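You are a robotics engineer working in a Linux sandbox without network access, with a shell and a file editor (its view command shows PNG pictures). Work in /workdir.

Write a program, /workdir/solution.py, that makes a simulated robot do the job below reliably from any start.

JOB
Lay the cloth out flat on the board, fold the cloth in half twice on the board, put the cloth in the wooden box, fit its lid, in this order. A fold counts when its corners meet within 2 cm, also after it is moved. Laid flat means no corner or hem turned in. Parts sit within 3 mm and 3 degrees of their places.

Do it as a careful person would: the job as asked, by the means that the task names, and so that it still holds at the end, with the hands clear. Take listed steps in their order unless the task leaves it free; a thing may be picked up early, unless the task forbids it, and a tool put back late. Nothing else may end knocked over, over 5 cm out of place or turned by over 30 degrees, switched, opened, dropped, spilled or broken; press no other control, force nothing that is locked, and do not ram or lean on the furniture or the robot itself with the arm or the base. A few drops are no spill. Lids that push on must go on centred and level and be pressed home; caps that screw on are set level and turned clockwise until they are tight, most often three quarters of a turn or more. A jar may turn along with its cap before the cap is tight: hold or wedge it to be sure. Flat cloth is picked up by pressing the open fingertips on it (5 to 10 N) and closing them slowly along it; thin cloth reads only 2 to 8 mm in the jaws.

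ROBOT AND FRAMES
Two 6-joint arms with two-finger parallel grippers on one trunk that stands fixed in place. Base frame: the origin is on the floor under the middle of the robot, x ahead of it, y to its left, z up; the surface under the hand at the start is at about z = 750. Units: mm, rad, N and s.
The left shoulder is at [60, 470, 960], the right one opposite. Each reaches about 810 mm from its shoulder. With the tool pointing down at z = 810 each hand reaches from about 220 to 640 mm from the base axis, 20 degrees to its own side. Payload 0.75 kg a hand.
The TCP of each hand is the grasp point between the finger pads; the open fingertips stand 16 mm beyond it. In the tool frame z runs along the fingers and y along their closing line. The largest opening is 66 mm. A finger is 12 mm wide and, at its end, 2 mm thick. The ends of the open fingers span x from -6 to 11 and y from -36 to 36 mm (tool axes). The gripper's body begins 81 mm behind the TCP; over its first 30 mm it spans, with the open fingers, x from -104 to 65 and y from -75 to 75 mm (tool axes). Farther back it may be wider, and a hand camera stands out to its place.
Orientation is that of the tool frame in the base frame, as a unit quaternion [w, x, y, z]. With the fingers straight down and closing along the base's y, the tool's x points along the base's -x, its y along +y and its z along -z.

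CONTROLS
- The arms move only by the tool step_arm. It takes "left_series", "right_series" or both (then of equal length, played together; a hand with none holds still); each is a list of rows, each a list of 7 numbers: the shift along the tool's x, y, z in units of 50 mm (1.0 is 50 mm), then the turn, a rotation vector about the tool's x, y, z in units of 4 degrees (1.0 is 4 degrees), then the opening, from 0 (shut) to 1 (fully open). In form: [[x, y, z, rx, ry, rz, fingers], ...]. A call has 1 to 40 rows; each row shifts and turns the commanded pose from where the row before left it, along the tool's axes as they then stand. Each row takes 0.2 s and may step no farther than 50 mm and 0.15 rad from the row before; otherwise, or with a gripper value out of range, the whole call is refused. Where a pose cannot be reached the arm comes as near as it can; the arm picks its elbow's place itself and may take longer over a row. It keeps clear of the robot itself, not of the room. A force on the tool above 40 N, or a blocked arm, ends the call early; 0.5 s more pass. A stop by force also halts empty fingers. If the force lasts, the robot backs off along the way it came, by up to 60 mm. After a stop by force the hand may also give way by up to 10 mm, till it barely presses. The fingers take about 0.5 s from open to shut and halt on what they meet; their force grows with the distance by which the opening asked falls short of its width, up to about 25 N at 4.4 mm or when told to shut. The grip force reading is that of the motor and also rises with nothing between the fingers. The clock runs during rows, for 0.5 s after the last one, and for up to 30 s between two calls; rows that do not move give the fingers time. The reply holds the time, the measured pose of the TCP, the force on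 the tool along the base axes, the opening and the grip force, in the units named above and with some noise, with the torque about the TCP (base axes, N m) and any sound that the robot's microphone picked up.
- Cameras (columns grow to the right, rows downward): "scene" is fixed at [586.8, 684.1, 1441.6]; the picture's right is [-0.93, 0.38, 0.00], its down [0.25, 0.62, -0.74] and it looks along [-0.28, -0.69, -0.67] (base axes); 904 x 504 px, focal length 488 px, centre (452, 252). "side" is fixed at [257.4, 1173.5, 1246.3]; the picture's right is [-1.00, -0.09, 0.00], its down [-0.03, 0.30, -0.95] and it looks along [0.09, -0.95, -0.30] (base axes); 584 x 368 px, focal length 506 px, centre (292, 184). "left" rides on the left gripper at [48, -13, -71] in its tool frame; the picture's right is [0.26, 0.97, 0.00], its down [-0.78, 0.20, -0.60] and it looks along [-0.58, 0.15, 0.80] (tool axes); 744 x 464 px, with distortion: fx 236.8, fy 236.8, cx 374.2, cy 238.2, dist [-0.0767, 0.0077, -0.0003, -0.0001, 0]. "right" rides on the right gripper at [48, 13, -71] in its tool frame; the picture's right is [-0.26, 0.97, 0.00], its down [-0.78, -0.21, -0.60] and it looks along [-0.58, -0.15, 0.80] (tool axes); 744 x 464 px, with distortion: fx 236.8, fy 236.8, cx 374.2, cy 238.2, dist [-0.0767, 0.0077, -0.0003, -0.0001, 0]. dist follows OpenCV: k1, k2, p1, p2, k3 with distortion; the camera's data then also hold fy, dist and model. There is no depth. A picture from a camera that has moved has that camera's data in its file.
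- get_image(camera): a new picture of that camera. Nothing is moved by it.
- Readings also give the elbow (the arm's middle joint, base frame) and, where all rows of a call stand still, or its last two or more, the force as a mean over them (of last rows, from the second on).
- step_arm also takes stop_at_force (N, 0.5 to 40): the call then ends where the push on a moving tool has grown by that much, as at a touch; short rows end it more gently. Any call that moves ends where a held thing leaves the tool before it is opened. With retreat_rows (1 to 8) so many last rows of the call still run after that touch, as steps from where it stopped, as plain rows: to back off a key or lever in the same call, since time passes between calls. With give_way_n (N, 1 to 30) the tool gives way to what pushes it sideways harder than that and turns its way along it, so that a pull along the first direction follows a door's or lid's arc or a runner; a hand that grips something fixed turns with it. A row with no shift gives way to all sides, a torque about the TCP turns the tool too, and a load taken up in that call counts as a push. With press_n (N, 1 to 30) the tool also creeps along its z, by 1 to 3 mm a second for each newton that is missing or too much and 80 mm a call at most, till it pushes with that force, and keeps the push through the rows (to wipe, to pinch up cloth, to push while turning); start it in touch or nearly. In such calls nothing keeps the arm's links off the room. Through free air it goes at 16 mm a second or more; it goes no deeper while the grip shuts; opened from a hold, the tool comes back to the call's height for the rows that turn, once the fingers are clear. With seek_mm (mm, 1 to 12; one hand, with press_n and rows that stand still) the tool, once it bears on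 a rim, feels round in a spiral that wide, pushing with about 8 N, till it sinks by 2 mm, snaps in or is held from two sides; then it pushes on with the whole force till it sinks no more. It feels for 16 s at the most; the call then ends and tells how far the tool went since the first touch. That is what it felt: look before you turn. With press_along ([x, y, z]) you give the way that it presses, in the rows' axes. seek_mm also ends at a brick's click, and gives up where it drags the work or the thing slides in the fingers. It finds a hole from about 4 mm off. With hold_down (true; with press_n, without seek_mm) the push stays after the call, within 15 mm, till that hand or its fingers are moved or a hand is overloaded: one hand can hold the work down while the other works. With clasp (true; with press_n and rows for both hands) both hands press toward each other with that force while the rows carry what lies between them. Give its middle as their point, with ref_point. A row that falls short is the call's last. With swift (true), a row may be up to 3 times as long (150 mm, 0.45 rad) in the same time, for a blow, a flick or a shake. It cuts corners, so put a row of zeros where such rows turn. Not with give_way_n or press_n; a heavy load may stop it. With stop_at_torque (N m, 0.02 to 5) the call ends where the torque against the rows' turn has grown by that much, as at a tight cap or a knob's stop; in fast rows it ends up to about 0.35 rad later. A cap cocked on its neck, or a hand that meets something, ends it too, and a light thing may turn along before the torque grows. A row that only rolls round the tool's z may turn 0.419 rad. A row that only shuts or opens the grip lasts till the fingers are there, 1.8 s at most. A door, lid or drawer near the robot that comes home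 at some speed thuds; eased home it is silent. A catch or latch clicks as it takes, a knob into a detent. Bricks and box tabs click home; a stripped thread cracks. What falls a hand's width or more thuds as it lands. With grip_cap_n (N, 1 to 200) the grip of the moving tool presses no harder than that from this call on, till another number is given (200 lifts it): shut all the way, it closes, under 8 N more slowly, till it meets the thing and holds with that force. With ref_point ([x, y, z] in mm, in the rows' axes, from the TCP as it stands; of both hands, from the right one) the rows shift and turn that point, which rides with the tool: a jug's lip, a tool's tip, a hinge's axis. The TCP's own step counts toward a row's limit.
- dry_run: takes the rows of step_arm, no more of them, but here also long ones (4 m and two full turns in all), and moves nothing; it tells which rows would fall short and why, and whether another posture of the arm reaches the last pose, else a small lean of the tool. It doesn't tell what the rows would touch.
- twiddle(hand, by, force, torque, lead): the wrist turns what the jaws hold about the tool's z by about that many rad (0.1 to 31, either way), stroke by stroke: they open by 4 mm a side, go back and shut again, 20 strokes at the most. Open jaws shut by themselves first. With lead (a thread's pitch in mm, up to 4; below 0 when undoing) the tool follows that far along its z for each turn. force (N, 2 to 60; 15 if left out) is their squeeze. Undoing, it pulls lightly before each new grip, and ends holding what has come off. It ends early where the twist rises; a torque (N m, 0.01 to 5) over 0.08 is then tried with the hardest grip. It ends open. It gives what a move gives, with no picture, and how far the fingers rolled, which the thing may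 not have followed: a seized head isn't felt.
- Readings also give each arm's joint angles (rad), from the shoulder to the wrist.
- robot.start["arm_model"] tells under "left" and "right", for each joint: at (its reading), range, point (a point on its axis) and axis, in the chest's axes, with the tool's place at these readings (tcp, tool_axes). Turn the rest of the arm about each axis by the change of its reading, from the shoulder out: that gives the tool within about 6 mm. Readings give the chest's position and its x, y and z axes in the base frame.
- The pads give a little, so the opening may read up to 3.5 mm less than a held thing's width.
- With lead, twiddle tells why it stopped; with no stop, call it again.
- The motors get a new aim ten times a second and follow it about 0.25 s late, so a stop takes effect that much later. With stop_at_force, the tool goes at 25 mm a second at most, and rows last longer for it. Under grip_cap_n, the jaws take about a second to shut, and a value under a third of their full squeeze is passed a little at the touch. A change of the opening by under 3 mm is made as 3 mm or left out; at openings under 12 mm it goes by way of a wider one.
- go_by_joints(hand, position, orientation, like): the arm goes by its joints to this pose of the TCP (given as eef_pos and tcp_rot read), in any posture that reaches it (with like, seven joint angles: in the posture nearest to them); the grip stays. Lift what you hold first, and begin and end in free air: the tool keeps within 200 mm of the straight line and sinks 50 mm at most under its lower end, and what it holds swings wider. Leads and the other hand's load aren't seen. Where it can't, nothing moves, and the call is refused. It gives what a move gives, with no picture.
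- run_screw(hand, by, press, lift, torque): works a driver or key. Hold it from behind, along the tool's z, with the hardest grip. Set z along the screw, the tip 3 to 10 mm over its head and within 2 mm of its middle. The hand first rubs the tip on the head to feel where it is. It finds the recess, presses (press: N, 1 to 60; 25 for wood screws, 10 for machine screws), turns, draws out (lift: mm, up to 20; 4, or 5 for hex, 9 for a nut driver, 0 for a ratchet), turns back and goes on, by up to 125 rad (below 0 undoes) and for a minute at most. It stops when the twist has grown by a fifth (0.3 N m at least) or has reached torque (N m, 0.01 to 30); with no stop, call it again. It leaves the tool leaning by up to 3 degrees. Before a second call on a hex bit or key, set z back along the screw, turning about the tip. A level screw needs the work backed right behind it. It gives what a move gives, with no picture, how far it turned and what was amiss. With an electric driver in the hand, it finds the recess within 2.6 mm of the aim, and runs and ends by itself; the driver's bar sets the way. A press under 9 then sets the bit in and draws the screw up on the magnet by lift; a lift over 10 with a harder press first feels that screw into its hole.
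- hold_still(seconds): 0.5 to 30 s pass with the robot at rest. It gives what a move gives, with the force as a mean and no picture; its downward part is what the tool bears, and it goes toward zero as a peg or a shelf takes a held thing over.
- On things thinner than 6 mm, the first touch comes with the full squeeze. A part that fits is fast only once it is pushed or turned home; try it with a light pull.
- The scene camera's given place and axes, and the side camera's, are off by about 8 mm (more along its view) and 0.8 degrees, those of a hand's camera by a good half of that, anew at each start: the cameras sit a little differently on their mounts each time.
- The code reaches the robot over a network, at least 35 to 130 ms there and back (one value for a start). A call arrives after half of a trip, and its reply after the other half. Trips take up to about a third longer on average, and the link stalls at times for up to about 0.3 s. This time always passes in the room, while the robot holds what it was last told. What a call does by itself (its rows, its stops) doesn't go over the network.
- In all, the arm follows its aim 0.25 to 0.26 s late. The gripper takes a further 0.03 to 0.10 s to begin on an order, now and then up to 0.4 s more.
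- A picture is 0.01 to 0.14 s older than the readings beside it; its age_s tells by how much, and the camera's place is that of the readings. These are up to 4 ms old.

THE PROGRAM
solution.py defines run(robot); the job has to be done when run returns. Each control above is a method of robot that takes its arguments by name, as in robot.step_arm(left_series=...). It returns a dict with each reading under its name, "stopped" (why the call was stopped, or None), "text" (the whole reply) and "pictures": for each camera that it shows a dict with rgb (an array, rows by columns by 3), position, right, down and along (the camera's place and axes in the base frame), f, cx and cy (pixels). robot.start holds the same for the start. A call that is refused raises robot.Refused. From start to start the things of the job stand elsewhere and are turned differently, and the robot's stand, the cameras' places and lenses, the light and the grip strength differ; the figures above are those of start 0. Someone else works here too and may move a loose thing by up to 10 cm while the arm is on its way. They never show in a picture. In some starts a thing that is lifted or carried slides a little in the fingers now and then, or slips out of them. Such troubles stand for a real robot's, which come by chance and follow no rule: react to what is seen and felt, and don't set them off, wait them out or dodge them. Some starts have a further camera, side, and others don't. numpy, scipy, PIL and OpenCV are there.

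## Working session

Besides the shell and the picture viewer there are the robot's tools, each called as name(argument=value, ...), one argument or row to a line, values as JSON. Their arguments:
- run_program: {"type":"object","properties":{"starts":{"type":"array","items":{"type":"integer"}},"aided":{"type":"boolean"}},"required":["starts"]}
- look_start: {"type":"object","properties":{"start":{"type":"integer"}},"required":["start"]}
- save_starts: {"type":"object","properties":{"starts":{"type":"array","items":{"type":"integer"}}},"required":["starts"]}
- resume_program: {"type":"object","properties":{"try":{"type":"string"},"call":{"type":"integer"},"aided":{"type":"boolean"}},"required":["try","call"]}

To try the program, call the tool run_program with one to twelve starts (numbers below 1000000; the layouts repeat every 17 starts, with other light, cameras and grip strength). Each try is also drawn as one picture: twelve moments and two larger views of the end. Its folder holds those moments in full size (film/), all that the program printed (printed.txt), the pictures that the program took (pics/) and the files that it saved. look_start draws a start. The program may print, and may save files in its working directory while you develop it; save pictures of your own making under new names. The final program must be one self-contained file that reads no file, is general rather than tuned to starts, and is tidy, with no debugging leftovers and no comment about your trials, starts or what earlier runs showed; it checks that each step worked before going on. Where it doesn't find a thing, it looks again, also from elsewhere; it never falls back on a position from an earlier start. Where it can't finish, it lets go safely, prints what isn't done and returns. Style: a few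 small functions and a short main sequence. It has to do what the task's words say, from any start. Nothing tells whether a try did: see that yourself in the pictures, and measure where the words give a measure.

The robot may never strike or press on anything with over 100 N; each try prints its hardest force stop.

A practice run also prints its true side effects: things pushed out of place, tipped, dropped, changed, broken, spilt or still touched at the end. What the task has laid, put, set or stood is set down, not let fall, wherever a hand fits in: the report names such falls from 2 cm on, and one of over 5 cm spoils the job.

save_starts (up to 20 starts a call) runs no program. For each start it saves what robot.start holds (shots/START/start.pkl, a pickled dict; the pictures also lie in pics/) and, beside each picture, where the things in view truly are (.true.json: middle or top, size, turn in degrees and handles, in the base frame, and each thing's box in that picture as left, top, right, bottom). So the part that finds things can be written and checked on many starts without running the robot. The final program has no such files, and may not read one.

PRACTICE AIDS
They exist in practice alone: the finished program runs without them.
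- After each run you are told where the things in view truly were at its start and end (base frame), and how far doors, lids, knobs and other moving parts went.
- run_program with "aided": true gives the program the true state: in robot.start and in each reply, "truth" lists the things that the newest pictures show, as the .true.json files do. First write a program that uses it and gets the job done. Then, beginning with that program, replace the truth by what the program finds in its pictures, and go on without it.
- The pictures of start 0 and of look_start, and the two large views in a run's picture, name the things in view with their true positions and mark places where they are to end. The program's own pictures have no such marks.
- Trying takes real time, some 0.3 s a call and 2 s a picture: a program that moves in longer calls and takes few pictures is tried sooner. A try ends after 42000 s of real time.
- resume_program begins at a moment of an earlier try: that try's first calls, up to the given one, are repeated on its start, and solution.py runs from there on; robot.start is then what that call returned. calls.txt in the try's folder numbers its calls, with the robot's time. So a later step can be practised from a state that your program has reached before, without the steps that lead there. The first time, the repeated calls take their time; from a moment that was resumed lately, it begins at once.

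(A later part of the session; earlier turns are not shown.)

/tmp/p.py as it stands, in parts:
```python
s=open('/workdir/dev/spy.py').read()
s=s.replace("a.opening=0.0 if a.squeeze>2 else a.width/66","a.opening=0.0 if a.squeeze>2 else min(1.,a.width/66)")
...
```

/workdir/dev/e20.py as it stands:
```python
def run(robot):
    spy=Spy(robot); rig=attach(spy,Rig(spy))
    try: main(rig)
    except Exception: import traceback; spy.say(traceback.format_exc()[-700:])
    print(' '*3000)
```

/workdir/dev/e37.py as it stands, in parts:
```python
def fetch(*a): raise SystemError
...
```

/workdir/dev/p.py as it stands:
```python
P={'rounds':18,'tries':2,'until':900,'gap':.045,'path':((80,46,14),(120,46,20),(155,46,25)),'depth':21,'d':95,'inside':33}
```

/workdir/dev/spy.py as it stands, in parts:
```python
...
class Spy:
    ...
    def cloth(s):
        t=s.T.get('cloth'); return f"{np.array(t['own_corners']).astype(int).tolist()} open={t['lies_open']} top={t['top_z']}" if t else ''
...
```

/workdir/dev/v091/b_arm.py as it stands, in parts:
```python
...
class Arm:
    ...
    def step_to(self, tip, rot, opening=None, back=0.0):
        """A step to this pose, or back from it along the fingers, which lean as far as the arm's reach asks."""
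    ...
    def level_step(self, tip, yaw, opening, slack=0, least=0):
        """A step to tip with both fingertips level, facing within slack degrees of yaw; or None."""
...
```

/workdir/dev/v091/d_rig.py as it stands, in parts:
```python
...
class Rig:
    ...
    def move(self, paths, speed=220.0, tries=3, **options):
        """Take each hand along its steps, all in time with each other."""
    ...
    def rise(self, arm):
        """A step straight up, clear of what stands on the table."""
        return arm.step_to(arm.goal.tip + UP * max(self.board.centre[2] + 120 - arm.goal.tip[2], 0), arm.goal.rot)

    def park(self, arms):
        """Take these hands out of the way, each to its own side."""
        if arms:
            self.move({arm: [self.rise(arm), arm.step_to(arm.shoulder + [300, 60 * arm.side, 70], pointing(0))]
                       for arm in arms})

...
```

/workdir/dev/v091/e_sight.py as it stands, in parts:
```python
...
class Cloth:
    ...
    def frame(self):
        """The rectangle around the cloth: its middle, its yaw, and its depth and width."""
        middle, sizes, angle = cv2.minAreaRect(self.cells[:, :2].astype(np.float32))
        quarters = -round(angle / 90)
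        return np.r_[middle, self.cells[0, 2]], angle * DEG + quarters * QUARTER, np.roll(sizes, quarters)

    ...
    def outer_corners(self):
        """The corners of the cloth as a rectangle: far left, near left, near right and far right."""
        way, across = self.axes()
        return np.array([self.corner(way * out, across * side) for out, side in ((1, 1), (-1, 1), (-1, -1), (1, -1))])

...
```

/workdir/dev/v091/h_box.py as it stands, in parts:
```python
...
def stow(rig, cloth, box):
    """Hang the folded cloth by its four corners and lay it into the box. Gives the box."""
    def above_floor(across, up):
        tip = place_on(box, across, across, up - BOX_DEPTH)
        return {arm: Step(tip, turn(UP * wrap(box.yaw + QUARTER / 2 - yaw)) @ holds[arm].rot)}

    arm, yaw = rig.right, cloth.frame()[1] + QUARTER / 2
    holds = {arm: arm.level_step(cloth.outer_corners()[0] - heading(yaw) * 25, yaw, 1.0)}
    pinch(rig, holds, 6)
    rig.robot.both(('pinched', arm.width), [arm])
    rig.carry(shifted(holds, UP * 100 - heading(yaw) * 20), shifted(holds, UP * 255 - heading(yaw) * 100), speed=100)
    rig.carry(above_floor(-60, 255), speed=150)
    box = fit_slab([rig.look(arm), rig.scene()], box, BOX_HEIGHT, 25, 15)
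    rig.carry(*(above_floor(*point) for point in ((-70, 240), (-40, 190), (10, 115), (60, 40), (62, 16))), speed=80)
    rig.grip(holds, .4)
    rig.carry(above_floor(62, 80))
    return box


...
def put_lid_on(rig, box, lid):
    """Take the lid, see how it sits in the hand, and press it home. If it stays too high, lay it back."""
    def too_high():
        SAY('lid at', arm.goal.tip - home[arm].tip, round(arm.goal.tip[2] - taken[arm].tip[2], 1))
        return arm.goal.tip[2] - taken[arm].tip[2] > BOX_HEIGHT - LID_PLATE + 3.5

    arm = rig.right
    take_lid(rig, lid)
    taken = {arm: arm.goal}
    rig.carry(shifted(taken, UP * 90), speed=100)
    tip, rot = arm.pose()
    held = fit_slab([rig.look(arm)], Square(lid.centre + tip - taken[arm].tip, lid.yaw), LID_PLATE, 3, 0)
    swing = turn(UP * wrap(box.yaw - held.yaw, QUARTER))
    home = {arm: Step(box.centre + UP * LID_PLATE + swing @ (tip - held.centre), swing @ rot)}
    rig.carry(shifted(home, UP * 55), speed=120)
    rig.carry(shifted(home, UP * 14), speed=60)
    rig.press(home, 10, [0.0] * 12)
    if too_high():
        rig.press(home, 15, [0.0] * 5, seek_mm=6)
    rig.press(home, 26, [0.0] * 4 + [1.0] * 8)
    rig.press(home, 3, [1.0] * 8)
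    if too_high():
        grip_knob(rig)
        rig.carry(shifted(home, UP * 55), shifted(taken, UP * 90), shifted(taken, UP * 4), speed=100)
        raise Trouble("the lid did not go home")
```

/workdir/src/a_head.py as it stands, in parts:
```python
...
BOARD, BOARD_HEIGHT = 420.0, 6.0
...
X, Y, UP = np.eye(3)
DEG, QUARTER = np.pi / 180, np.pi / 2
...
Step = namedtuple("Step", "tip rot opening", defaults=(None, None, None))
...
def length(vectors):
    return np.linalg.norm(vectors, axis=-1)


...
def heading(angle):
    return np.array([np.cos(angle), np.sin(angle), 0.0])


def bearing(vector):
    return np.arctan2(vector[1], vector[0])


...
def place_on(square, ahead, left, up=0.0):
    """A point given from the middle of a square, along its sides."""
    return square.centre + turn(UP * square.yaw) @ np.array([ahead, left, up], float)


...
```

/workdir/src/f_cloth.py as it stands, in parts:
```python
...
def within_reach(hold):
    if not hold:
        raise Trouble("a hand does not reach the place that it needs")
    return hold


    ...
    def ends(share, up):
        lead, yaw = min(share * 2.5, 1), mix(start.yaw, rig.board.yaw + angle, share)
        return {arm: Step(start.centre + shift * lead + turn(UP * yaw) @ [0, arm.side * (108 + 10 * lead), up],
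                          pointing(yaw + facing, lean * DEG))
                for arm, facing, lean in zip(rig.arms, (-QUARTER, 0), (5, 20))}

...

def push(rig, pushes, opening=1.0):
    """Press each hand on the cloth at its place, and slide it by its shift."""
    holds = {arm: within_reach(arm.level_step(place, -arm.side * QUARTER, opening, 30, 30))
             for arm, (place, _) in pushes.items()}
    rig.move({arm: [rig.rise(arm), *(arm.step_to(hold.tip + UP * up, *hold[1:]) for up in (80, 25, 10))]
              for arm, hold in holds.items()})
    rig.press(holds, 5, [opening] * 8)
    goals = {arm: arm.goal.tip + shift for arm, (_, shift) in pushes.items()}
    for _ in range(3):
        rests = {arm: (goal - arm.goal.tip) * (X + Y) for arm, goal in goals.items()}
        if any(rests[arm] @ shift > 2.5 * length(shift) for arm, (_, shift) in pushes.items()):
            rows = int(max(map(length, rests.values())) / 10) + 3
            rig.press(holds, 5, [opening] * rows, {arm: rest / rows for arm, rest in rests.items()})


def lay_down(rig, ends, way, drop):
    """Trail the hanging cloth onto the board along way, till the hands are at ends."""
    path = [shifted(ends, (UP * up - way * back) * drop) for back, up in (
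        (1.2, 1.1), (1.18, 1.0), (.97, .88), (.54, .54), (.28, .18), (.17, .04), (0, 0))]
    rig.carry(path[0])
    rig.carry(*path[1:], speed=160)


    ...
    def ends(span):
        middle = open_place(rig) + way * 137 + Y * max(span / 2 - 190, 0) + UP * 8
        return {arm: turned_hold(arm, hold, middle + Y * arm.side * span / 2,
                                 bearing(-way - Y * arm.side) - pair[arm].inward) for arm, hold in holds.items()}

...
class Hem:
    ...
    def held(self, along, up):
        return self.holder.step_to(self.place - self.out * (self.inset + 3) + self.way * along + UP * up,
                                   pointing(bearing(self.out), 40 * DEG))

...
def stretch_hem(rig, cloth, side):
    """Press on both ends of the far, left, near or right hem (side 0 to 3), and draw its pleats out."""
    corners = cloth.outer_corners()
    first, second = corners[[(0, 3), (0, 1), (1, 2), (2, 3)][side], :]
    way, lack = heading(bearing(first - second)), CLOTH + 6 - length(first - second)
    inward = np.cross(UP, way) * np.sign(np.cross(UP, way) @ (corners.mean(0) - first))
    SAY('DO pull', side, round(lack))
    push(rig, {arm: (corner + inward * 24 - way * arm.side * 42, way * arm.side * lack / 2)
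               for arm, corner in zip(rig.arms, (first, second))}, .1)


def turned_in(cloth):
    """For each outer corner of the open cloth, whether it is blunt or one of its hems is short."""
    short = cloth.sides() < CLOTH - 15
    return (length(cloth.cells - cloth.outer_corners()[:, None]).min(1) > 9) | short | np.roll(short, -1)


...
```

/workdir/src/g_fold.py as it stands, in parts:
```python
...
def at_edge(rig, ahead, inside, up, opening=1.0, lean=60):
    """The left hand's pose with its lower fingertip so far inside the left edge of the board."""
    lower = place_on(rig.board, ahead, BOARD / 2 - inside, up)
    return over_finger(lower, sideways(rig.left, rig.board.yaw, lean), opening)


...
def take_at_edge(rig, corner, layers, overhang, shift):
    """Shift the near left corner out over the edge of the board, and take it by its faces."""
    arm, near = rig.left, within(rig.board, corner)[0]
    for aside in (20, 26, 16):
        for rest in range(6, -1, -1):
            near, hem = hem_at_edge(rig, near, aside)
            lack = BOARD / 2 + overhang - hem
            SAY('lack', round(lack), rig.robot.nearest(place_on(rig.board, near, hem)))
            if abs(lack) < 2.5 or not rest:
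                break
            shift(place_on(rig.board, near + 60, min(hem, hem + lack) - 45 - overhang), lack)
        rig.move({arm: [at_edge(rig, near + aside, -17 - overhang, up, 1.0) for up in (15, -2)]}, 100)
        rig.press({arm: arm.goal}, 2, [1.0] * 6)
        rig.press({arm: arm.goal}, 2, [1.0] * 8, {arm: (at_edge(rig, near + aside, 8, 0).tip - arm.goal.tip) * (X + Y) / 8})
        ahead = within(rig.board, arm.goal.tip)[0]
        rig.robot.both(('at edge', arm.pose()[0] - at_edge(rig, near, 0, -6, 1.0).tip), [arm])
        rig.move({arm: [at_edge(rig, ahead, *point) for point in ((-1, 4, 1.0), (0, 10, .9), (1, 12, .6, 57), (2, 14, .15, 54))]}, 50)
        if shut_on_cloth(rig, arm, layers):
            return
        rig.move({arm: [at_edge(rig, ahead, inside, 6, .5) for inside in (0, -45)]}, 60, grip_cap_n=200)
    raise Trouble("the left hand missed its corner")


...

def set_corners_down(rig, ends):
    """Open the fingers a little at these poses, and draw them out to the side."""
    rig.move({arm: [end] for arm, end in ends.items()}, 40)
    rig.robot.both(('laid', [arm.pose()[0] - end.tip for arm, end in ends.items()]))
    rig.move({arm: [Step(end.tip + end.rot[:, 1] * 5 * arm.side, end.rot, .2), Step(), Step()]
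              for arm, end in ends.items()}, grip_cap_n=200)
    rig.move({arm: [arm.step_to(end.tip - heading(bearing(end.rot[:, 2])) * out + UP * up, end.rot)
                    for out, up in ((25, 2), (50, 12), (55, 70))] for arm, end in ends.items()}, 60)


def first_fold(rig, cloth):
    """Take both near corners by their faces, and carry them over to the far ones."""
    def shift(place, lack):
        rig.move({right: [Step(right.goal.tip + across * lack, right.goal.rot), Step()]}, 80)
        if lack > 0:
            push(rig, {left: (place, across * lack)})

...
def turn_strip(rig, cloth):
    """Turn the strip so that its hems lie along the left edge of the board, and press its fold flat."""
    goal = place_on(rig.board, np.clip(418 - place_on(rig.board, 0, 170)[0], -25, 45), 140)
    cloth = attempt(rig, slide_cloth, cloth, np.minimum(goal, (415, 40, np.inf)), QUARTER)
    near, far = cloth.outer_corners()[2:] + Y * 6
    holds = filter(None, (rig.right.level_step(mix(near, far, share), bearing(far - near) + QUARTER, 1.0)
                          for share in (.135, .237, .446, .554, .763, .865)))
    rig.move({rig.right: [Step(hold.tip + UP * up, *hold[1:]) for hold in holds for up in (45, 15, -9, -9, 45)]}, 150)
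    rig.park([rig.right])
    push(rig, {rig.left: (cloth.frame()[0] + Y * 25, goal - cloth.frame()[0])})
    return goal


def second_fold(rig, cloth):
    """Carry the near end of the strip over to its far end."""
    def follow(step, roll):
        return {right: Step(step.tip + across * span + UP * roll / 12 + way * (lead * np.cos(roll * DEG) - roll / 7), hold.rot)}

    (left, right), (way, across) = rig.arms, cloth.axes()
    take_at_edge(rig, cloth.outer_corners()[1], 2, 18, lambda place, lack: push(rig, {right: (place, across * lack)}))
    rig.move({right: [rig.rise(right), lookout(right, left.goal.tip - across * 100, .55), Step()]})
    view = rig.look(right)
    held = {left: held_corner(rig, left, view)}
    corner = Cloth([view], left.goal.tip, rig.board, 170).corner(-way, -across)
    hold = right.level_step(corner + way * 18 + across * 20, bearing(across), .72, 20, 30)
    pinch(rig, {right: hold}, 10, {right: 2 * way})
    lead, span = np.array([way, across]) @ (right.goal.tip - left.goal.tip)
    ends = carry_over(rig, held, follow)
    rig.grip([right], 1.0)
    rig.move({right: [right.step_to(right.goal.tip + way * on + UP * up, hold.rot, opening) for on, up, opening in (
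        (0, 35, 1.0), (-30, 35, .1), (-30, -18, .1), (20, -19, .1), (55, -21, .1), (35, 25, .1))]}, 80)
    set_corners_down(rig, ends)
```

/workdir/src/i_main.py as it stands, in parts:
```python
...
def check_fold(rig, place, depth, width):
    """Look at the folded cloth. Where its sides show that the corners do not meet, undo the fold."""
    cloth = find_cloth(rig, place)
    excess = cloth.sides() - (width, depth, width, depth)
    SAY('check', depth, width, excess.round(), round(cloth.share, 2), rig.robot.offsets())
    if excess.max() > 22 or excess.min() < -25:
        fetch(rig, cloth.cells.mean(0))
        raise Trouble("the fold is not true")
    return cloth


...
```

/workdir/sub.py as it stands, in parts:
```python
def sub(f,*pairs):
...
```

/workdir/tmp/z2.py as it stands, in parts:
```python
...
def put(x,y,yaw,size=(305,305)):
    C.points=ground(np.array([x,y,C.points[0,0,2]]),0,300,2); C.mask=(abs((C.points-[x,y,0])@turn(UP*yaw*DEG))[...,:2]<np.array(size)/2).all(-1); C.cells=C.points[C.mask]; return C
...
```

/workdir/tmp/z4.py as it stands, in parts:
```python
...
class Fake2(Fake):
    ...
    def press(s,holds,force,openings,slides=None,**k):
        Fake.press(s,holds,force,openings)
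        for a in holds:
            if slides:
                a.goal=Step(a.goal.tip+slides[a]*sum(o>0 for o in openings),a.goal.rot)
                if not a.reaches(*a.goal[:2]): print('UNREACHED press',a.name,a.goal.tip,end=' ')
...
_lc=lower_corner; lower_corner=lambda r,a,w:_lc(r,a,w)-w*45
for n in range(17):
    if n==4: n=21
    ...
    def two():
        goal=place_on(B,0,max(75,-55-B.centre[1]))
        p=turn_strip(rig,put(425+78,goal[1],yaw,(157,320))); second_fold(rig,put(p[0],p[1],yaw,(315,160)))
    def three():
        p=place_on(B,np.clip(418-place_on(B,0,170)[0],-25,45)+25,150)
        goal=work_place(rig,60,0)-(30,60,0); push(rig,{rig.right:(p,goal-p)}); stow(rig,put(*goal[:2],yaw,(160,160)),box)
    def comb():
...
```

View /workdir/tmp/a.png

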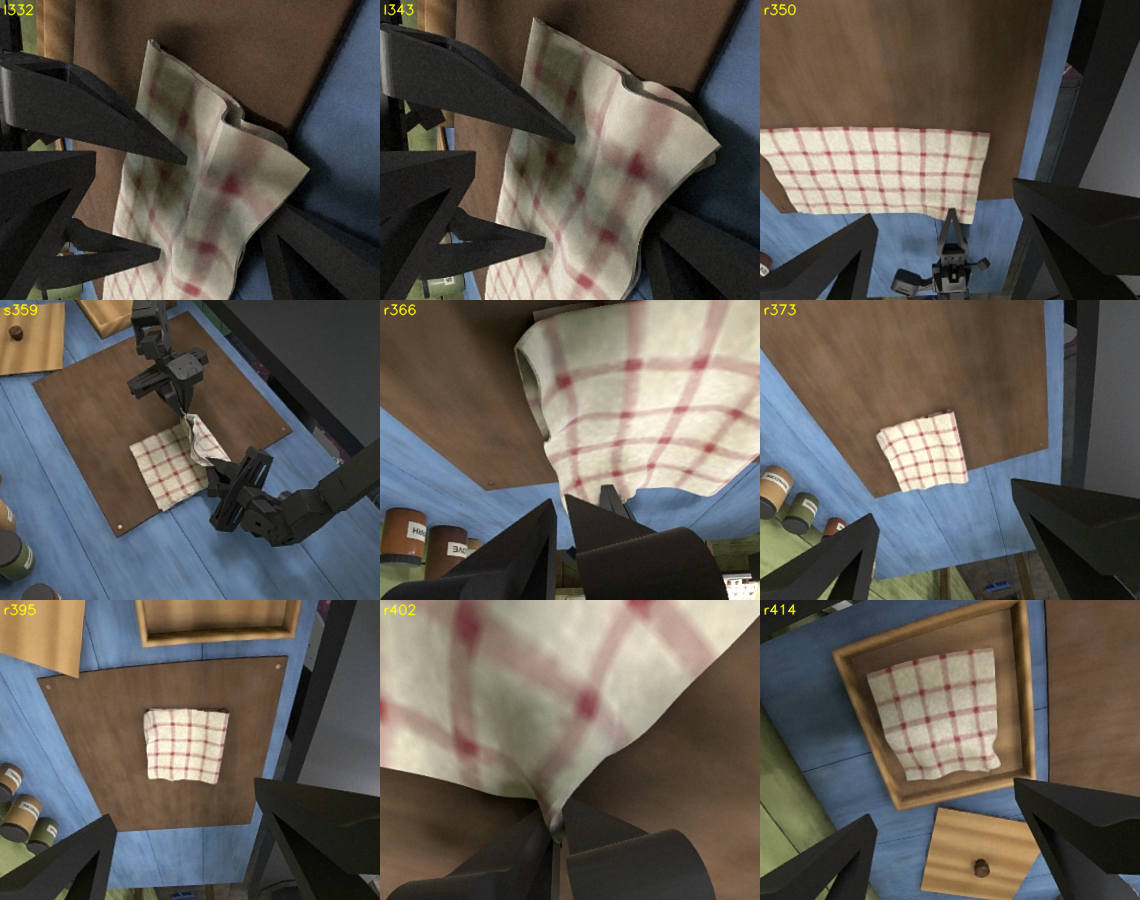

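```bash
cd /workdir && ./lg 097_start2 397 410 | grep -v '^##' | cut -c1-135
```

```text
397 stow/pinch t=752.5 
 r [455.5 -26.9 848.8] e=[-4.1 4.8 2. ] F=[-9.1, -10.6, -0.5] w=66.1 g=0.1 lean=6 tilt=0.1 face=38
398 stow/pinch t=754.6 
 r [458.3 -31.7 743.4] e=[-1.2 0. -0.5] F=[-2.7, -3.1, 2.2] w=66.1 g=0.1 lean=6 tilt=-0.1 face=38
399 stow/pinch/press t=756.9 
 r [458.6 -31.3 732. ] e=[-0.9 0.4 -11.9] F=[-6.5, -8.2, 11.0] w=65.7 g=0.0 lean=6 tilt=-0.1 face=39
400 stow/pinch/press t=758.9 stopped in row 6 (right hand): the held thing left the tool; the commanded pose is now the measured one
 r [458.1 -28.5 734.3] e=[-0.5 2.7 2.4] F=[0.0, 1.2, 1.7] w=40.3 g=0.3 lean=6 tilt=0.1 face=38
401 stow/pinch/press t=761.1 
 r [459.5 -27.5 733.9] e=[1.4 1. -0.4] F=[-10.1, -12.5, 8.9] w=2.7 g=24.2 lean=7 tilt=0.1 face=38
402 pic right stow/both/look
403 go_by_joints stow/carry/anchor t=762.0 
 r [459.5 -27.5 733.9] e=[0. 0. 0.] F=[4.0, 3.9, 0.2] w=2.7 g=23.7 lean=7 tilt=0.1 face=38
404 stow/carry t=766.6 
 r [381.6 -93.5 989.7] e=[0.7 -0.1 -2.2] F=[6.1, 7.0, 0.3] w=2.7 g=24.0 lean=6 tilt=-0.1 face=38
405 stow/carry t=771.4 
 r [264.2 -439.6 988.6] e=[-1. 0.1 0.5] F=[4.2, 0.4, 1.4] w=2.7 g=23.4 lean=6 tilt=0.1 face=44
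406 pic right stow/look
407 pic scene stow/scene
408 stow/carry t=777.9 
 r [390.3 -322. 750.8] e=[2.4 0.1 -0.5] F=[-4.8, -2.4, 1.3] w=2.7 g=23.9 lean=6 tilt=-0.2 face=43
409 stow/grip t=779.7 
 r [389.7 -321.8 750.7] e=[1.8 0.3 -0.6] F=[-2.3, -1.3, -0.2] w=26.6 g=0.0 lean=6 tilt=-0.2 face=43
410 stow/carry t=781.1 
 r [388.1 -322.4 816.5] e=[0.2 -0.2 1.2] F=[-0.4, -0.5, -5.2] w=26.6 g=0.2 lean=6 tilt=-0.1 face=44
```

```bash
cd /workdir && python3 - <<'E'
from sub import sub
sub('src/f_cloth.py',('def push','def lay_down'),'''def press_on(rig, places, opening=1.0):
    """Press the fingertips of each hand on the cloth at its place."""
    holds = {arm: within_reach(arm.level_step(place, -arm.side * QUARTER, opening, 30, 30))
             for arm, place in places.items()}
    rig.move({arm: [rig.rise(arm), *(arm.step_to(hold.tip + UP * up, *hold[1:]) for up in (80, 25, 10))]
              for arm, hold in holds.items()})
    rig.press(holds, 5, [opening] * 8)


def drag(rig, shifts):
    """Slide the hands that press on the cloth."""
    goals = {arm: arm.goal.tip + shift for arm, shift in shifts.items()}
    for _ in range(4):
        rests = {arm: (goal - arm.goal.tip) * (X + Y) for arm, goal in goals.items()}
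        if any(rests[arm] @ shift > 2.5 * length(shift) for arm, shift in shifts.items()):
            rows = int(max(map(length, rests.values())) / 10) + 3
            rig.press({arm: Step(*arm.goal[:2], arm.opening) for arm in shifts}, 5, [1.0] * rows,
                      {arm: rest / rows for arm, rest in rests.items()})


''',
("    push(rig, {arm: (corner + inward","def turned_in"),'''    press_on(rig, {arm: corner + inward * 24 - way * arm.side * 42 for arm, corner in zip(rig.arms, (first, second))}, .1)
    drag(rig, {arm: way * arm.side * lack / 2 for arm in rig.arms})


''')
sub('src/g_fold.py',
"            push(rig, {left: (place, across * lack)})","            press_on(rig, {left: place_on(rig.board, near + 45, BOARD / 2 - 45 - lack)}, .5)\n            drag(rig, {left: across * lack})",
"def shift(place, lack):","def shift(near, lack):",
("            if abs(lack) < 2.5 or not rest","        rig.move({arm: [at_edge(rig, near + aside"),'''            if abs(lack) < 1.5 + layers or not rest:
                break
            shift(near, lack - 6 * (lack > 14))
''',
"(20, 26, 16)","(18, 22, 14, 18)",
"    push(rig, {rig.left: (cloth.frame()[0] + Y * 25, goal - cloth.frame()[0])})","    press_on(rig, {rig.left: cloth.frame()[0] + Y * 25})\n    drag(rig, {rig.left: goal - cloth.frame()[0]})",
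"-25, 45), 140)","-25, 45), 146)",
("    take_at_edge(rig, cloth.outer_corners()[1], 2","    rig.move({right: [rig.rise(right), lookout"),'''    press_on(rig, {right: cloth.outer_corners()[1] + way * 60 - across * 65})
    take_at_edge(rig, cloth.outer_corners()[1], 2, 18, lambda near, lack: drag(rig, {right: across * lack}))
''',
"    set_corners_down(rig, ends)\n\n\n","    set_corners_down(rig, ends)\n    rig.park([right])\n    press_on(rig, {left: ends[left].tip - UP * 12 + way * (held[left][0] - 18) - across * (held[left][1] + 14)}, .1)\n\n\n")
sub('src/i_main.py',("    push(rig","    return goal"),"    press_on(rig, {rig.right: place + heading(bearing(goal - place)) * 35})\n    drag(rig, {rig.right: goal - place})\n")
sub('src/h_box.py',"heading(yaw) * 25, yaw","heading(yaw) * 33, yaw","rig.press(home, 26,","rig.press(home, 20,")
sub('tmp/z4.py',"push(rig,{rig.right:(p,goal-p)})","press_on(rig,{rig.right:p+heading(bearing(goal-p))*35}); drag(rig,{rig.right:goal-p})",
"for n in range(17):","hem_at_edge=lambda r,n,a:(r.move({r.left:[at_edge(r,n+55,-50,70),at_edge(r,n+55,-40,25)]}),(n,215))[1]; shut_on_cloth=lambda *a:1\nfor n in range(17):",
"max(75,-55-B","max(80,-35-B","put(425+78,goal[1]","put(445,goal[1]-20")
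E
python3 tmp/z4.py 2>&1 | cut -c1-200 | uniq | head -50
```

```text
0 [398. -69.] -1   UNREACHED right [497.6 -34.3 726.7] turn_strip
  UNREACHED right [497.6 -34.3 726.7] turn_strip
UNREACHED press right [321.4 172.  745.7] 
1 [ 434. -149.] -1 
2 [421. -32.] -1   UNREACHED right [497.6 -34.3 726.7] turn_strip
  UNREACHED right [497.6 -34.3 726.7] turn_strip
UNREACHED press right [320.7 170.4 745.7] UNREACHED press right [320.9 183.4 745.7] UNREACHED press right [321.2 196.4 745.7] UNREACHED press right [321.4 209.4 745.7] 
3 [ 454. -141.] -1 
21 [ 431. -148.] -2 
5 [431. -74.] 5 
6 [438. -94.] 6 
7 [369. -66.] 0 UNREACHED press right [317.  172.  745.7] 
8 [380. -14.] 4 UNREACHED press right [313.9 181.8 745.7] UNREACHED press right [313.  194.7 745.7] UNREACHED press right [312.1 207.7 745.7] UNREACHED press right [311.2 220.7 745.7] 
9 [394. -67.] 1 UNREACHED press right [318.7 170.1 745.7] 
10 [402. -34.] 7 UNREACHED press right [315.4 170.3 745.7] UNREACHED press right [313.8 183.2 745.7] UNREACHED press right [312.2 196.1 745.7] 
11 [431. -74.] -2 UNREACHED press right [323.2 169.2 745.7] 
12 [395. -81.] 5 
13 [402. -98.] 3 
14 [450. -93.] -3 
15 [ 374. -134.] -4 
16 [384.  -1.] 6 UNREACHED press right [312.4 179.7 745.7] UNREACHED press right [311.1 192.6 745.7] UNREACHED press right [309.7 205.5 745.7] UNREACHED press right [308.3 218.4 745.7] UNREACHED press
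```

```bash
cd /workdir && python3 - <<'E'
from sub import sub
sub('src/g_fold.py',"-9, -9, 45","-8, -8, 45","way * 60 - across * 65","way * 60 - across * 72")
sub('src/i_main.py',"        fetch(rig, cloth.cells.mean(0))\n","        P['tries'] > 1 and fetch(rig, cloth.cells.mean(0))\n")
sub('pz',"elif s.startswith(('fit','hung','at edge','TROUBLE')): pass","elif s.startswith('lack'): o.append('L'+s.split()[1])\n        elif s.startswith('gripped'): o.append('G'+s.split()[1])\n        elif s.startswith(('fit','hung','at edge','TROUBLE','top',\"'laid\",'bit')): pass")
E
sed -i "s/'tries':2,'until':900/'tries':1,'until':650/; s/'depth':21/'depth':21/" dev/p.py; ./mk.py dev/p.py+dev/e20.py
```

```text
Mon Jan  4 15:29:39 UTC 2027
```

run_program(
  starts=[0,1,3,5,6,7,8,9,10,11,14,16],
  aided=true,
)

```text
start 0: the program ran to its end; ended at 735 s after 357 calls; force stops 0; side effects: none; picture: runs/098_start0/film.png
truly, at the start (base frame, mm): cloth middle [456.0, 279.0, 765.0], its own corners [[426.0, 346.0, 745.0], [372.0, 281.0, 751.0], [552.0, 269.0, 745.0], [464.0, 349.0, 746.0]], 23% lying open; board top [398.0, -69.0, 750.0], turned -91.0 degrees; cloth box top [301.0, -417.0, 750.0], turned -91.0 degrees; wooden lid middle [562.0, -417.0, 766.0], turned -73.0 degrees; wooden box middle [301.0, -417.0, 767.0], turned -91.0 degrees
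truly, at the end (base frame, mm): cloth middle [394.0, 11.0, 752.0], its own corners [[259.0, 185.0, 745.0], [218.0, -121.0, 751.0], [528.0, -164.0, 759.0], [567.0, 144.0, 759.0]], 96% lying open; board top [398.0, -69.0, 750.0], turned -91.0 degrees; cloth box top [301.0, -417.0, 750.0], turned -91.0 degrees; wooden lid middle [562.0, -417.0, 766.0], turned -73.0 degrees

start 1: the program ran to its end; ended at 741 s after 392 calls; force stops 9, the hardest at 40 N; side effects: none; picture: runs/098_start1/film.png
truly, at the start (base frame, mm): cloth middle [465.0, 190.0, 755.0], its own corners [[426.0, 253.0, 739.0], [370.0, 185.0, 748.0], [577.0, 173.0, 739.0], [466.0, 266.0, 740.0]], 26% lying open; board top [434.0, -149.0, 744.0], turned -91.0 degrees; cloth box top [337.0, -497.0, 744.0], turned -91.0 degrees; wooden lid middle [604.0, -496.0, 760.0], turned 99.0 degrees; wooden box middle [337.0, -497.0, 760.0], turned -91.0 degrees
truly, at the end (base frame, mm): cloth middle [394.0, -15.0, 744.0], its own corners [[560.0, 131.0, 739.0], [251.0, 150.0, 739.0], [228.0, -161.0, 746.0], [535.0, -183.0, 746.0]], 97% lying open; board top [434.0, -149.0, 744.0], turned -91.0 degrees; cloth box top [337.0, -497.0, 744.0], turned -91.0 degrees; wooden lid middle [604.0, -496.0, 760.0], turned 99.0 degrees

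start 3: the program ran to its end; ended at 759 s after 378 calls; force stops 1, the hardest at 40 N; side effects: none; picture: runs/098_start3/film.png
truly, at the start (base frame, mm): cloth middle [487.0, 199.0, 766.0], its own corners [[453.0, 255.0, 745.0], [396.0, 208.0, 755.0], [607.0, 171.0, 745.0], [484.0, 267.0, 747.0]], 25% lying open; board top [454.0, -141.0, 750.0], turned -91.0 degrees; cloth box top [360.0, -490.0, 750.0], turned -91.0 degrees; wooden lid middle [607.0, -522.0, 766.0], turned 91.0 degrees; wooden box middle [360.0, -490.0, 767.0], turned -91.0 degrees
truly, at the end (base frame, mm): cloth middle [421.0, -91.0, 753.0], its own corners [[583.0, 56.0, 756.0], [565.0, -253.0, 751.0], [262.0, -239.0, 758.0], [272.0, 67.0, 751.0]], 97% lying open; board top [454.0, -141.0, 750.0], turned -91.0 degrees; cloth box top [360.0, -490.0, 750.0], turned -91.0 degrees; wooden lid middle [607.0, -522.0, 766.0], turned 91.0 degrees; wooden box middle [360.0, -490.0, 767.0], turned -91.0 degrees

start 5: the program ran to its end; ended at 757 s after 345 calls; force stops 0; side effects: none; picture: runs/098_start5/film.png
truly, at the start (base frame, mm): cloth middle [425.0, 282.0, 755.0], its own corners [[371.0, 321.0, 740.0], [341.0, 250.0, 742.0], [534.0, 302.0, 740.0], [398.0, 356.0, 741.0]], 24% lying open; board top [431.0, -74.0, 745.0], turned -85.0 degrees; cloth box top [370.0, -430.0, 745.0], turned -85.0 degrees; wooden lid middle [656.0, -426.0, 761.0], turned 100.0 degrees; wooden box middle [370.0, -430.0, 761.0], turned -85.0 degrees
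truly, at the end (base frame, mm): cloth middle [408.0, -22.0, 748.0], its own corners [[545.0, 142.0, 746.0], [554.0, -64.0, 746.0], [282.0, -202.0, 746.0], [234.0, 105.0, 750.0]], 89% lying open; board top [431.0, -74.0, 745.0], turned -85.0 degrees; cloth box top [370.0, -430.0, 745.0], turned -85.0 degrees; wooden lid middle [656.0, -426.0, 761.0], turned 100.0 degrees; wooden box middle [370.0, -430.0, 761.0], turned -85.0 degrees

start 6: the program ran to its end; ended at 809 s after 405 calls; force stops 2, the hardest at 43 N; side effects: none; picture: runs/098_start6/film.png
truly, at the start (base frame, mm): cloth middle [356.0, 301.0, 768.0], its own corners [[333.0, 369.0, 747.0], [271.0, 315.0, 758.0], [458.0, 265.0, 748.0], [373.0, 369.0, 750.0]], 23% lying open; board top [438.0, -94.0, 752.0], turned -84.0 degrees; cloth box top [384.0, -452.0, 752.0], turned -84.0 degrees; wooden lid middle [663.0, -409.0, 768.0], turned -90.0 degrees; wooden box middle [384.0, -452.0, 769.0], turned -84.0 degrees
truly, at the end (base frame, mm): cloth middle [386.0, -518.0, 766.0], its own corners [[468.0, -446.0, 753.0], [328.0, -495.0, 753.0], [466.0, -411.0, 762.0], [449.0, -416.0, 753.0]], 22% lying open; board top [438.0, -94.0, 752.0], turned -84.0 degrees; cloth box top [385.0, -499.0, 752.0], turned -92.0 degrees; wooden lid middle [385.0, -499.0, 806.0], turned -92.0 degrees; wooden box middle [385.0, -499.0, 769.0], turned -92.0 degrees

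start 7: the program ran to its end; ended at 668 s after 340 calls; force stops 0; side effects: none; picture: runs/098_start7/film.png
truly, at the start (base frame, mm): cloth middle [321.0, 296.0, 769.0], its own corners [[306.0, 359.0, 750.0], [242.0, 328.0, 757.0], [417.0, 240.0, 752.0], [363.0, 367.0, 752.0]], 25% lying open; board top [369.0, -66.0, 756.0], turned -90.0 degrees; cloth box top [282.0, -415.0, 755.0], turned -90.0 degrees; wooden lid middle [532.0, -469.0, 771.0], turned 93.0 degrees; wooden box middle [282.0, -415.0, 772.0], turned -90.0 degrees
truly, at the end (base frame, mm): cloth middle [394.0, -15.0, 758.0], its own corners [[249.0, 147.0, 767.0], [557.0, 124.0, 763.0], [546.0, -175.0, 757.0], [233.0, -164.0, 756.0]], 96% lying open; board top [369.0, -66.0, 756.0], turned -90.0 degrees; cloth box top [282.0, -415.0, 755.0], turned -90.0 degrees; wooden lid middle [532.0, -469.0, 771.0], turned 93.0 degrees

start 8: the program ran to its end; ended at 405 s after 205 calls; force stops 0; side effects: paste cloth is still touched; picture: runs/098_start8/film.png
truly, at the start (base frame, mm): cloth middle [284.0, 316.0, 748.0], its own corners [[249.0, 375.0, 731.0], [190.0, 322.0, 741.0], [388.0, 297.0, 731.0], [300.0, 395.0, 731.0]], 23% lying open; board top [380.0, -14.0, 736.0], turned -86.0 degrees; cloth box top [314.0, -369.0, 736.0], turned -86.0 degrees; wooden lid middle [559.0, -381.0, 752.0], turned 7.0 degrees; wooden box middle [314.0, -369.0, 753.0], turned -86.0 degrees
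truly, at the end (base frame, mm): cloth middle [431.0, 48.0, 741.0], its own corners [[573.0, -106.0, 737.0], [564.0, 208.0, 737.0], [256.0, 176.0, 737.0], [362.0, -60.0, 737.0]], 84% lying open; board top [380.0, -14.0, 736.0], turned -86.0 degrees; cloth box top [314.0, -369.0, 736.0], turned -86.0 degrees; wooden lid middle [559.0, -381.0, 752.0], turned 7.0 degrees; wooden box middle [314.0, -369.0, 753.0], turned -86.0 degrees; laurel jar middle [754.0, -19.0, 768.0], turned -86.0 degrees; sage jar middle [754.0, -145.0, 777.0], turned -84.0 degrees; benzoin jar middle [761.0, 81.0, 785.0], turned -69.0 degrees; juniper jar middle [748.0, 165.0, 777.0], turned -98.0 degrees; cassia jar middle [780.0, -230.0, 785.0], turned -105.0 degrees; myrrh jar middle [727.0, 265.0, 768.0], turned -106.0 degrees

start 9: the program ran to its end; ended at 876 s after 449 calls; force stops 2, the hardest at 41 N; side effects: none; picture: runs/098_start9/film.png
truly, at the start (base frame, mm): cloth middle [389.0, 301.0, 766.0], its own corners [[349.0, 350.0, 752.0], [296.0, 307.0, 751.0], [491.0, 280.0, 749.0], [386.0, 388.0, 749.0]], 29% lying open; board top [394.0, -67.0, 754.0], turned -89.0 degrees; cloth box top [312.0, -419.0, 754.0], turned -89.0 degrees; wooden lid middle [577.0, -407.0, 770.0], turned 165.0 degrees; wooden box middle [312.0, -419.0, 770.0], turned -89.0 degrees
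truly, at the end (base frame, mm): cloth middle [307.0, -422.0, 769.0], its own corners [[304.0, -366.0, 755.0], [369.0, -336.0, 755.0], [373.0, -332.0, 763.0], [371.0, -331.0, 766.0]], 20% lying open; board top [394.0, -67.0, 754.0], turned -89.0 degrees; cloth box top [311.0, -419.0, 754.0], turned -89.0 degrees; wooden lid middle [311.0, -420.0, 808.0], turned -179.0 degrees; wooden box middle [311.0, -419.0, 770.0], turned -89.0 degrees

start 10: the program ran to its end; ended at 658 s after 344 calls; force stops 0; side effects: paste cloth is still touched; picture: runs/098_start10/film.png
truly, at the start (base frame, mm): cloth middle [356.0, 313.0, 757.0], its own corners [[331.0, 371.0, 740.0], [261.0, 323.0, 743.0], [468.0, 276.0, 736.0], [366.0, 385.0, 741.0]], 25% lying open; board top [402.0, -34.0, 741.0], turned -83.0 degrees; cloth box top [355.0, -392.0, 741.0], turned -83.0 degrees; wooden lid middle [625.0, -348.0, 757.0], turned -75.0 degrees; wooden box middle [355.0, -392.0, 758.0], turned -83.0 degrees
truly, at the end (base frame, mm): cloth middle [418.0, 33.0, 743.0], its own corners [[243.0, 170.0, 745.0], [297.0, -138.0, 745.0], [587.0, -110.0, 742.0], [551.0, 196.0, 756.0]], 98% lying open; board top [402.0, -34.0, 741.0], turned -83.0 degrees; cloth box top [355.0, -392.0, 741.0], turned -83.0 degrees; wooden lid middle [625.0, -348.0, 757.0], turned -75.0 degrees; wooden box middle [355.0, -392.0, 758.0], turned -83.0 degrees

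start 11: the program ran to its end; ended at 357 s after 189 calls; force stops 0; side effects: paste cloth is still touched; picture: runs/098_start11/film.png
truly, at the start (base frame, mm): cloth middle [427.0, 307.0, 763.0], its own corners [[422.0, 394.0, 749.0], [361.0, 345.0, 761.0], [510.0, 234.0, 749.0], [477.0, 372.0, 751.0]], 25% lying open; board top [431.0, -74.0, 754.0], turned -92.0 degrees; cloth box top [329.0, -421.0, 754.0], turned -92.0 degrees; wooden lid middle [579.0, -428.0, 770.0], turned -96.0 degrees; wooden box middle [329.0, -421.0, 770.0], turned -92.0 degrees; sage jar middle [790.0, -243.0, 795.0], turned -90.0 degrees; cassia jar middle [806.0, -330.0, 803.0], turned -111.0 degrees; orris jar middle [802.0, -429.0, 786.0], turned -104.0 degrees
truly, at the end (base frame, mm): cloth middle [415.0, -5.0, 756.0], its own corners [[572.0, 146.0, 758.0], [560.0, -163.0, 758.0], [262.0, -155.0, 766.0], [257.0, 151.0, 750.0]], 96% lying open; board top [431.0, -74.0, 754.0], turned -92.0 degrees; cloth box top [329.0, -421.0, 754.0], turned -92.0 degrees; wooden lid middle [579.0, -428.0, 770.0], turned -96.0 degrees; wooden box middle [329.0, -421.0, 770.0], turned -92.0 degrees

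start 14: the program ran to its end; ended at 708 s after 389 calls; force stops 0; side effects: none; picture: runs/098_start14/film.png
truly, at the start (base frame, mm): cloth middle [447.0, 299.0, 765.0], its own corners [[394.0, 377.0, 748.0], [351.0, 290.0, 754.0], [552.0, 300.0, 748.0], [452.0, 386.0, 749.0]], 26% lying open; board top [450.0, -93.0, 754.0], turned -93.0 degrees; cloth box top [342.0, -438.0, 754.0], turned -93.0 degrees; wooden lid middle [626.0, -522.0, 770.0], turned -92.0 degrees; wooden box middle [342.0, -438.0, 770.0], turned -93.0 degrees
truly, at the end (base frame, mm): cloth middle [410.0, -56.0, 755.0], its own corners [[565.0, -213.0, 754.0], [568.0, 99.0, 755.0], [257.0, 103.0, 759.0], [254.0, -208.0, 755.0]], 98% lying open; board top [450.0, -93.0, 754.0], turned -93.0 degrees; cloth box top [342.0, -438.0, 754.0], turned -93.0 degrees; wooden lid middle [626.0, -522.0, 770.0], turned -92.0 degrees; wooden box middle [342.0, -438.0, 770.0], turned -93.0 degrees

start 16: the program ran to its end; ended at 720 s after 344 calls; force stops 0; side effects: none; picture: runs/098_start16/film.png
truly, at the start (base frame, mm): cloth middle [297.0, 347.0, 752.0], its own corners [[270.0, 459.0, 736.0], [210.0, 374.0, 743.0], [396.0, 288.0, 736.0], [329.0, 430.0, 736.0]], 28% lying open; board top [384.0, -1.0, 741.0], turned -84.0 degrees; cloth box top [331.0, -359.0, 741.0], turned -84.0 degrees; wooden lid middle [613.0, -424.0, 757.0], turned -168.0 degrees; wooden box middle [331.0, -359.0, 757.0], turned -84.0 degrees
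truly, at the end (base frame, mm): cloth middle [389.0, 27.0, 744.0], its own corners [[229.0, 163.0, 742.0], [256.0, -21.0, 742.0], [539.0, -136.0, 742.0], [536.0, 175.0, 742.0]], 84% lying open; board top [384.0, -1.0, 741.0], turned -84.0 degrees; cloth box top [331.0, -359.0, 741.0], turned -84.0 degrees; wooden lid middle [613.0, -424.0, 757.0], turned -168.0 degrees; wooden box middle [331.0, -359.0, 757.0], turned -84.0 degrees
```

```bash
cd /workdir && ./pz 098 | cut -c1-420
```

```text
0: 21 SH 38 !the_fingers_did_not_catch_the_cloth 31 SH 41 !the_fingers_did_not_catch_the_cloth 40 ST 76 HE 83 SL 86 cr 73 PU 88 cl 79 PU 91 PU 93 PU 92 92 TU 90 SL 90 cr 75 PU 92 cl 81 PU 91 PU 92 PU 93 PU 95 | Traceback most recent call last: !SystemError t=735
1: 24 SH 35 ST 75 HE 94 SL 97 cr 94 PU 98 PU 100 100 100 100 100 SL !stopped_in_row_12_(left_hand):_the_force 92 SL !stopped_in_row_12_(left_hand):_the_force 91 SL !stopped_in_row_12_(left_hand):_the_force 91 91 92 SL 94 cr 91 PU 99 99 99 99 99 SL !stopped_in_row_12_(left_hand):_the_force 93 SL !stopped_in_row_13_(left_hand):_the_force 92 SL !stopped_in_row_13_(left_hand):_the_force 90 90 90 SL 93 SL 94 cr 85 PU 98 9
3: 19 SH 33 HE 37 HE 89 SL 92 cr 83 PU 90 cl 79 PU 91 PU 91 91 SL !stopped_in_row_11_(left_hand):_the_force 88 SL 93 TU 91 SL 93 cr 79 PU 96 cl 85 PU !going_on_from_the_pose_as_read:_it_found 96 PU 97 97 97 97 SL 93 SL 94 94 93 SL 95 cl !going_on_from_the_pose_as_read:_it_found 85 PU 96 PU 97 | Traceback most recent call last: !SystemError t=759
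5: 22 SH 24 ST 76 !a_hand_lost_its_hold 38 !the_fingers_did_not_catch_the_cloth 31 SH 33 ST 68 !a_hand_fell_short 68 !a_hand_lost_its_hold 31 ST 43 SH 27 !the_fingers_did_not_catch_the_cloth 23 ST 38 ST 75 HE 82 SL 88 cr 76 PU 87 cl 83 PU 90 PU 90 | Traceback most recent call last: !SystemError t=756
6: 20 SH 18 SH 48 !the_fingers_did_not_catch_the_cloth 46 ST 48 ST 95 cr 85 PU 98 98 98 98 98 SL 98 SL 100 100 SL 99 G2.3 L-20 L-18 L3 L4 L3 L4 L3 G2 | held 27 -1 [0 0] [[21 -7 0 | held 28 -10 [-7 5] [[20 -4 -3 | lower [-3 8] | lower [-5 0] 
   #261 chk [13 -5 2 0] 0.5 OFF [21 23] TU 50 
   #286 chk [-0 11 -0 4] 0.5 OFF [16 20] L-4 L0 G2.5 | held 25 -8 [0 -3] [[21 -10 -9] [3 -7 -15 | lower [20 4] | folded OFF [12 13 15 19 20 29] 
   #356 chk [12 5 -4 1] 0.26 OFF [11 13 14 18 20 29] | pinched 4.3 | in box 0.2 118 [64 206 102 203] OFF [22 27 33 143 149] | lid at [-0.6 0 5] 44.2 | lid at [-8.8 1.1 0.6] 39.8 t=805
7: 21 SH 33 HE 89 SL 88 cr 68 PU 68 cl 59 PU 70 PU 74 PU 76 PU 79 79 TU 71 SL 73 cr 71 PU 81 cl 80 PU 92 PU 93 PU 94 PU 95 95 TU 96 SL 95 cr 88 PU 98 | Traceback most recent call last: !SystemError t=667
8: 21 SH 25 ST 45 !the_way_is_out_of_the_left_hand's_reach 44 ST 83 cr 80 PU 91 SL 94 cl 89 PU 96 PU 98 PU 98 98 98 98 98 SL 98 98 SL 95 G9.4 !the_right_hand_missed_its_corner | Traceback most recent call last: !<run_path>.Trouble:_the_cloth_could_not_ t=404
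9: 27 SH 21 SH 37 !a_hand_lost_its_hold 28 ST 51 HE 94 cl 86 PU !going_on_from_the_pose_as_read:_it_found 99 99 TU 93 SL 96 cr 92 PU 97 PU 97 97 97 97 SL 98 SL 98 98 SL 96 G1.9 L-4 L-6 L-7 L-9 L-3 L0 G1.9 | held 21 -3 [1 2] [[19 -5 -5 | held 32 -32 [-1 5] [[27 0 -37 | lower [-6 5] | lower [3 3] 
   #294 chk [-3 1 -3 -3] 0.49 OFF [7 11] TU 48 
   #316 chk [-4 3 0 -1] 0.5 OFF [8 14] L7 L1 G2.6 | held 33 -12 [-2 -4] [[32 -1 -7] [24 -4 -13 | lower [-6 7] | folded OFF [4 7 10 12 13 14] 
   #383 chk [-1 -1 -3 3] 0.25 OFF [5 7 9 13 13 14] | pinched 3.7 | in box 0.18 85 [128 136 152 131] OFF [4 11 13 76 80 81] !the_lid_has_moved | lid at [-0.7 -0.7 0.6] 38.6 | lid at [3.8 -1.7 1.4] 39.4 t=872
10: 22 SH 45 ST 52 ST 49 ST 76 HE 83 SL 89 cr 79 PU 91 SL 92 cl 81 PU 95 PU 95 95 TU 90 SL 93 cr 85 PU 97 PU 98 98 98 98 SL 99 99 99 99 99 99 99 99 SL 95 G1.8 !going_on_from_the_pose_as_read:_it_found L-3 L-3 L-3 L-4 L-7 L-9 L-1 !a_hand_fell_short | Traceback most recent call last: !<run_path>.Trouble:_the_cloth_could_not_ t=658
11: 22 SH 46 !a_hand_lost_its_hold 30 ST 64 HE 98 98 98 98 98 98 SL 95 G1.9 L-5 L-5 L-3 L-4 L-5 L-6 L-9 G0 L-8 L-8 L-2 G0 L0 G0 L-2 G0 !the_left_hand_missed_its_corner | Traceback most recent call last: !<run_path>.Trouble:_the_cloth_could_not_ t=356
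14: 24 SH 36 ST 67 ST 79 cr 72 PU 87 cl 81 PU 97 97 97 97 97 SL 98 98 98 SL 100 cl 95 PU 101 101 101 101 101 SL 95 95 95 SL 99 cl 92 PU 100 100 100 100 100 SL 97 97 97 SL 100 cl 96 PU 102 102 102 102 102 SL 96 96 96 SL 101 cl 95 PU 101 101 101 101 101 SL 97 97 96 SL 101 cl 96 PU 102 | Traceback most recent call last: !SystemError t=707
16: 22 SH 40 ST 46 !the_fingers_did_not_catch_the_cloth 44 ST 45 ST 43 SH 35 ST 47 ST 46 ST 49 ST 43 SH 31 ST 82 cr !going_on_from_the_pose_as_read:_it_found 77 PU 82 SL 79 cl 70 PU 82 PU 85 PU 84 PU 83 | Traceback most recent call last: !SystemError t=720
```

```bash
cd /workdir; cat tmp/y2.py; python3 tmp/y2.py 098 0,3 2.6 8 4
```

```text
"""y2.py RUN starts [pitch] [cols] [from]: survey tiles (left+right halves)"""
exec(open('/workdir/dev/off.py').read())
ims=[];L=[]; A=sys.argv+[None]*4
for s in A[2].split(','):
    last=None
    for P in surveys(f'{A[1]}_start{s}'):
        c=corners_of(P[0]); same=last is not None and abs(c-last).max()<1.5; last=c
        if P[1]['n']<int(A[5] or 0): continue
        if same and ims: ims.pop(); L.pop()
        a,b=(top(v,200,float(A[3] or 1.7),mark=False) for v in P); h=a.shape[1]//2; a[:,:h]=b[:,:h]
        ims.append(np.ascontiguousarray(a[::-1,::-1])); L.append(f"{s} #{P[1]['n']} {P[0]['T']['cloth']['lies_open']}")
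tiles(ims,int(A[4] or 8),L,1)
```

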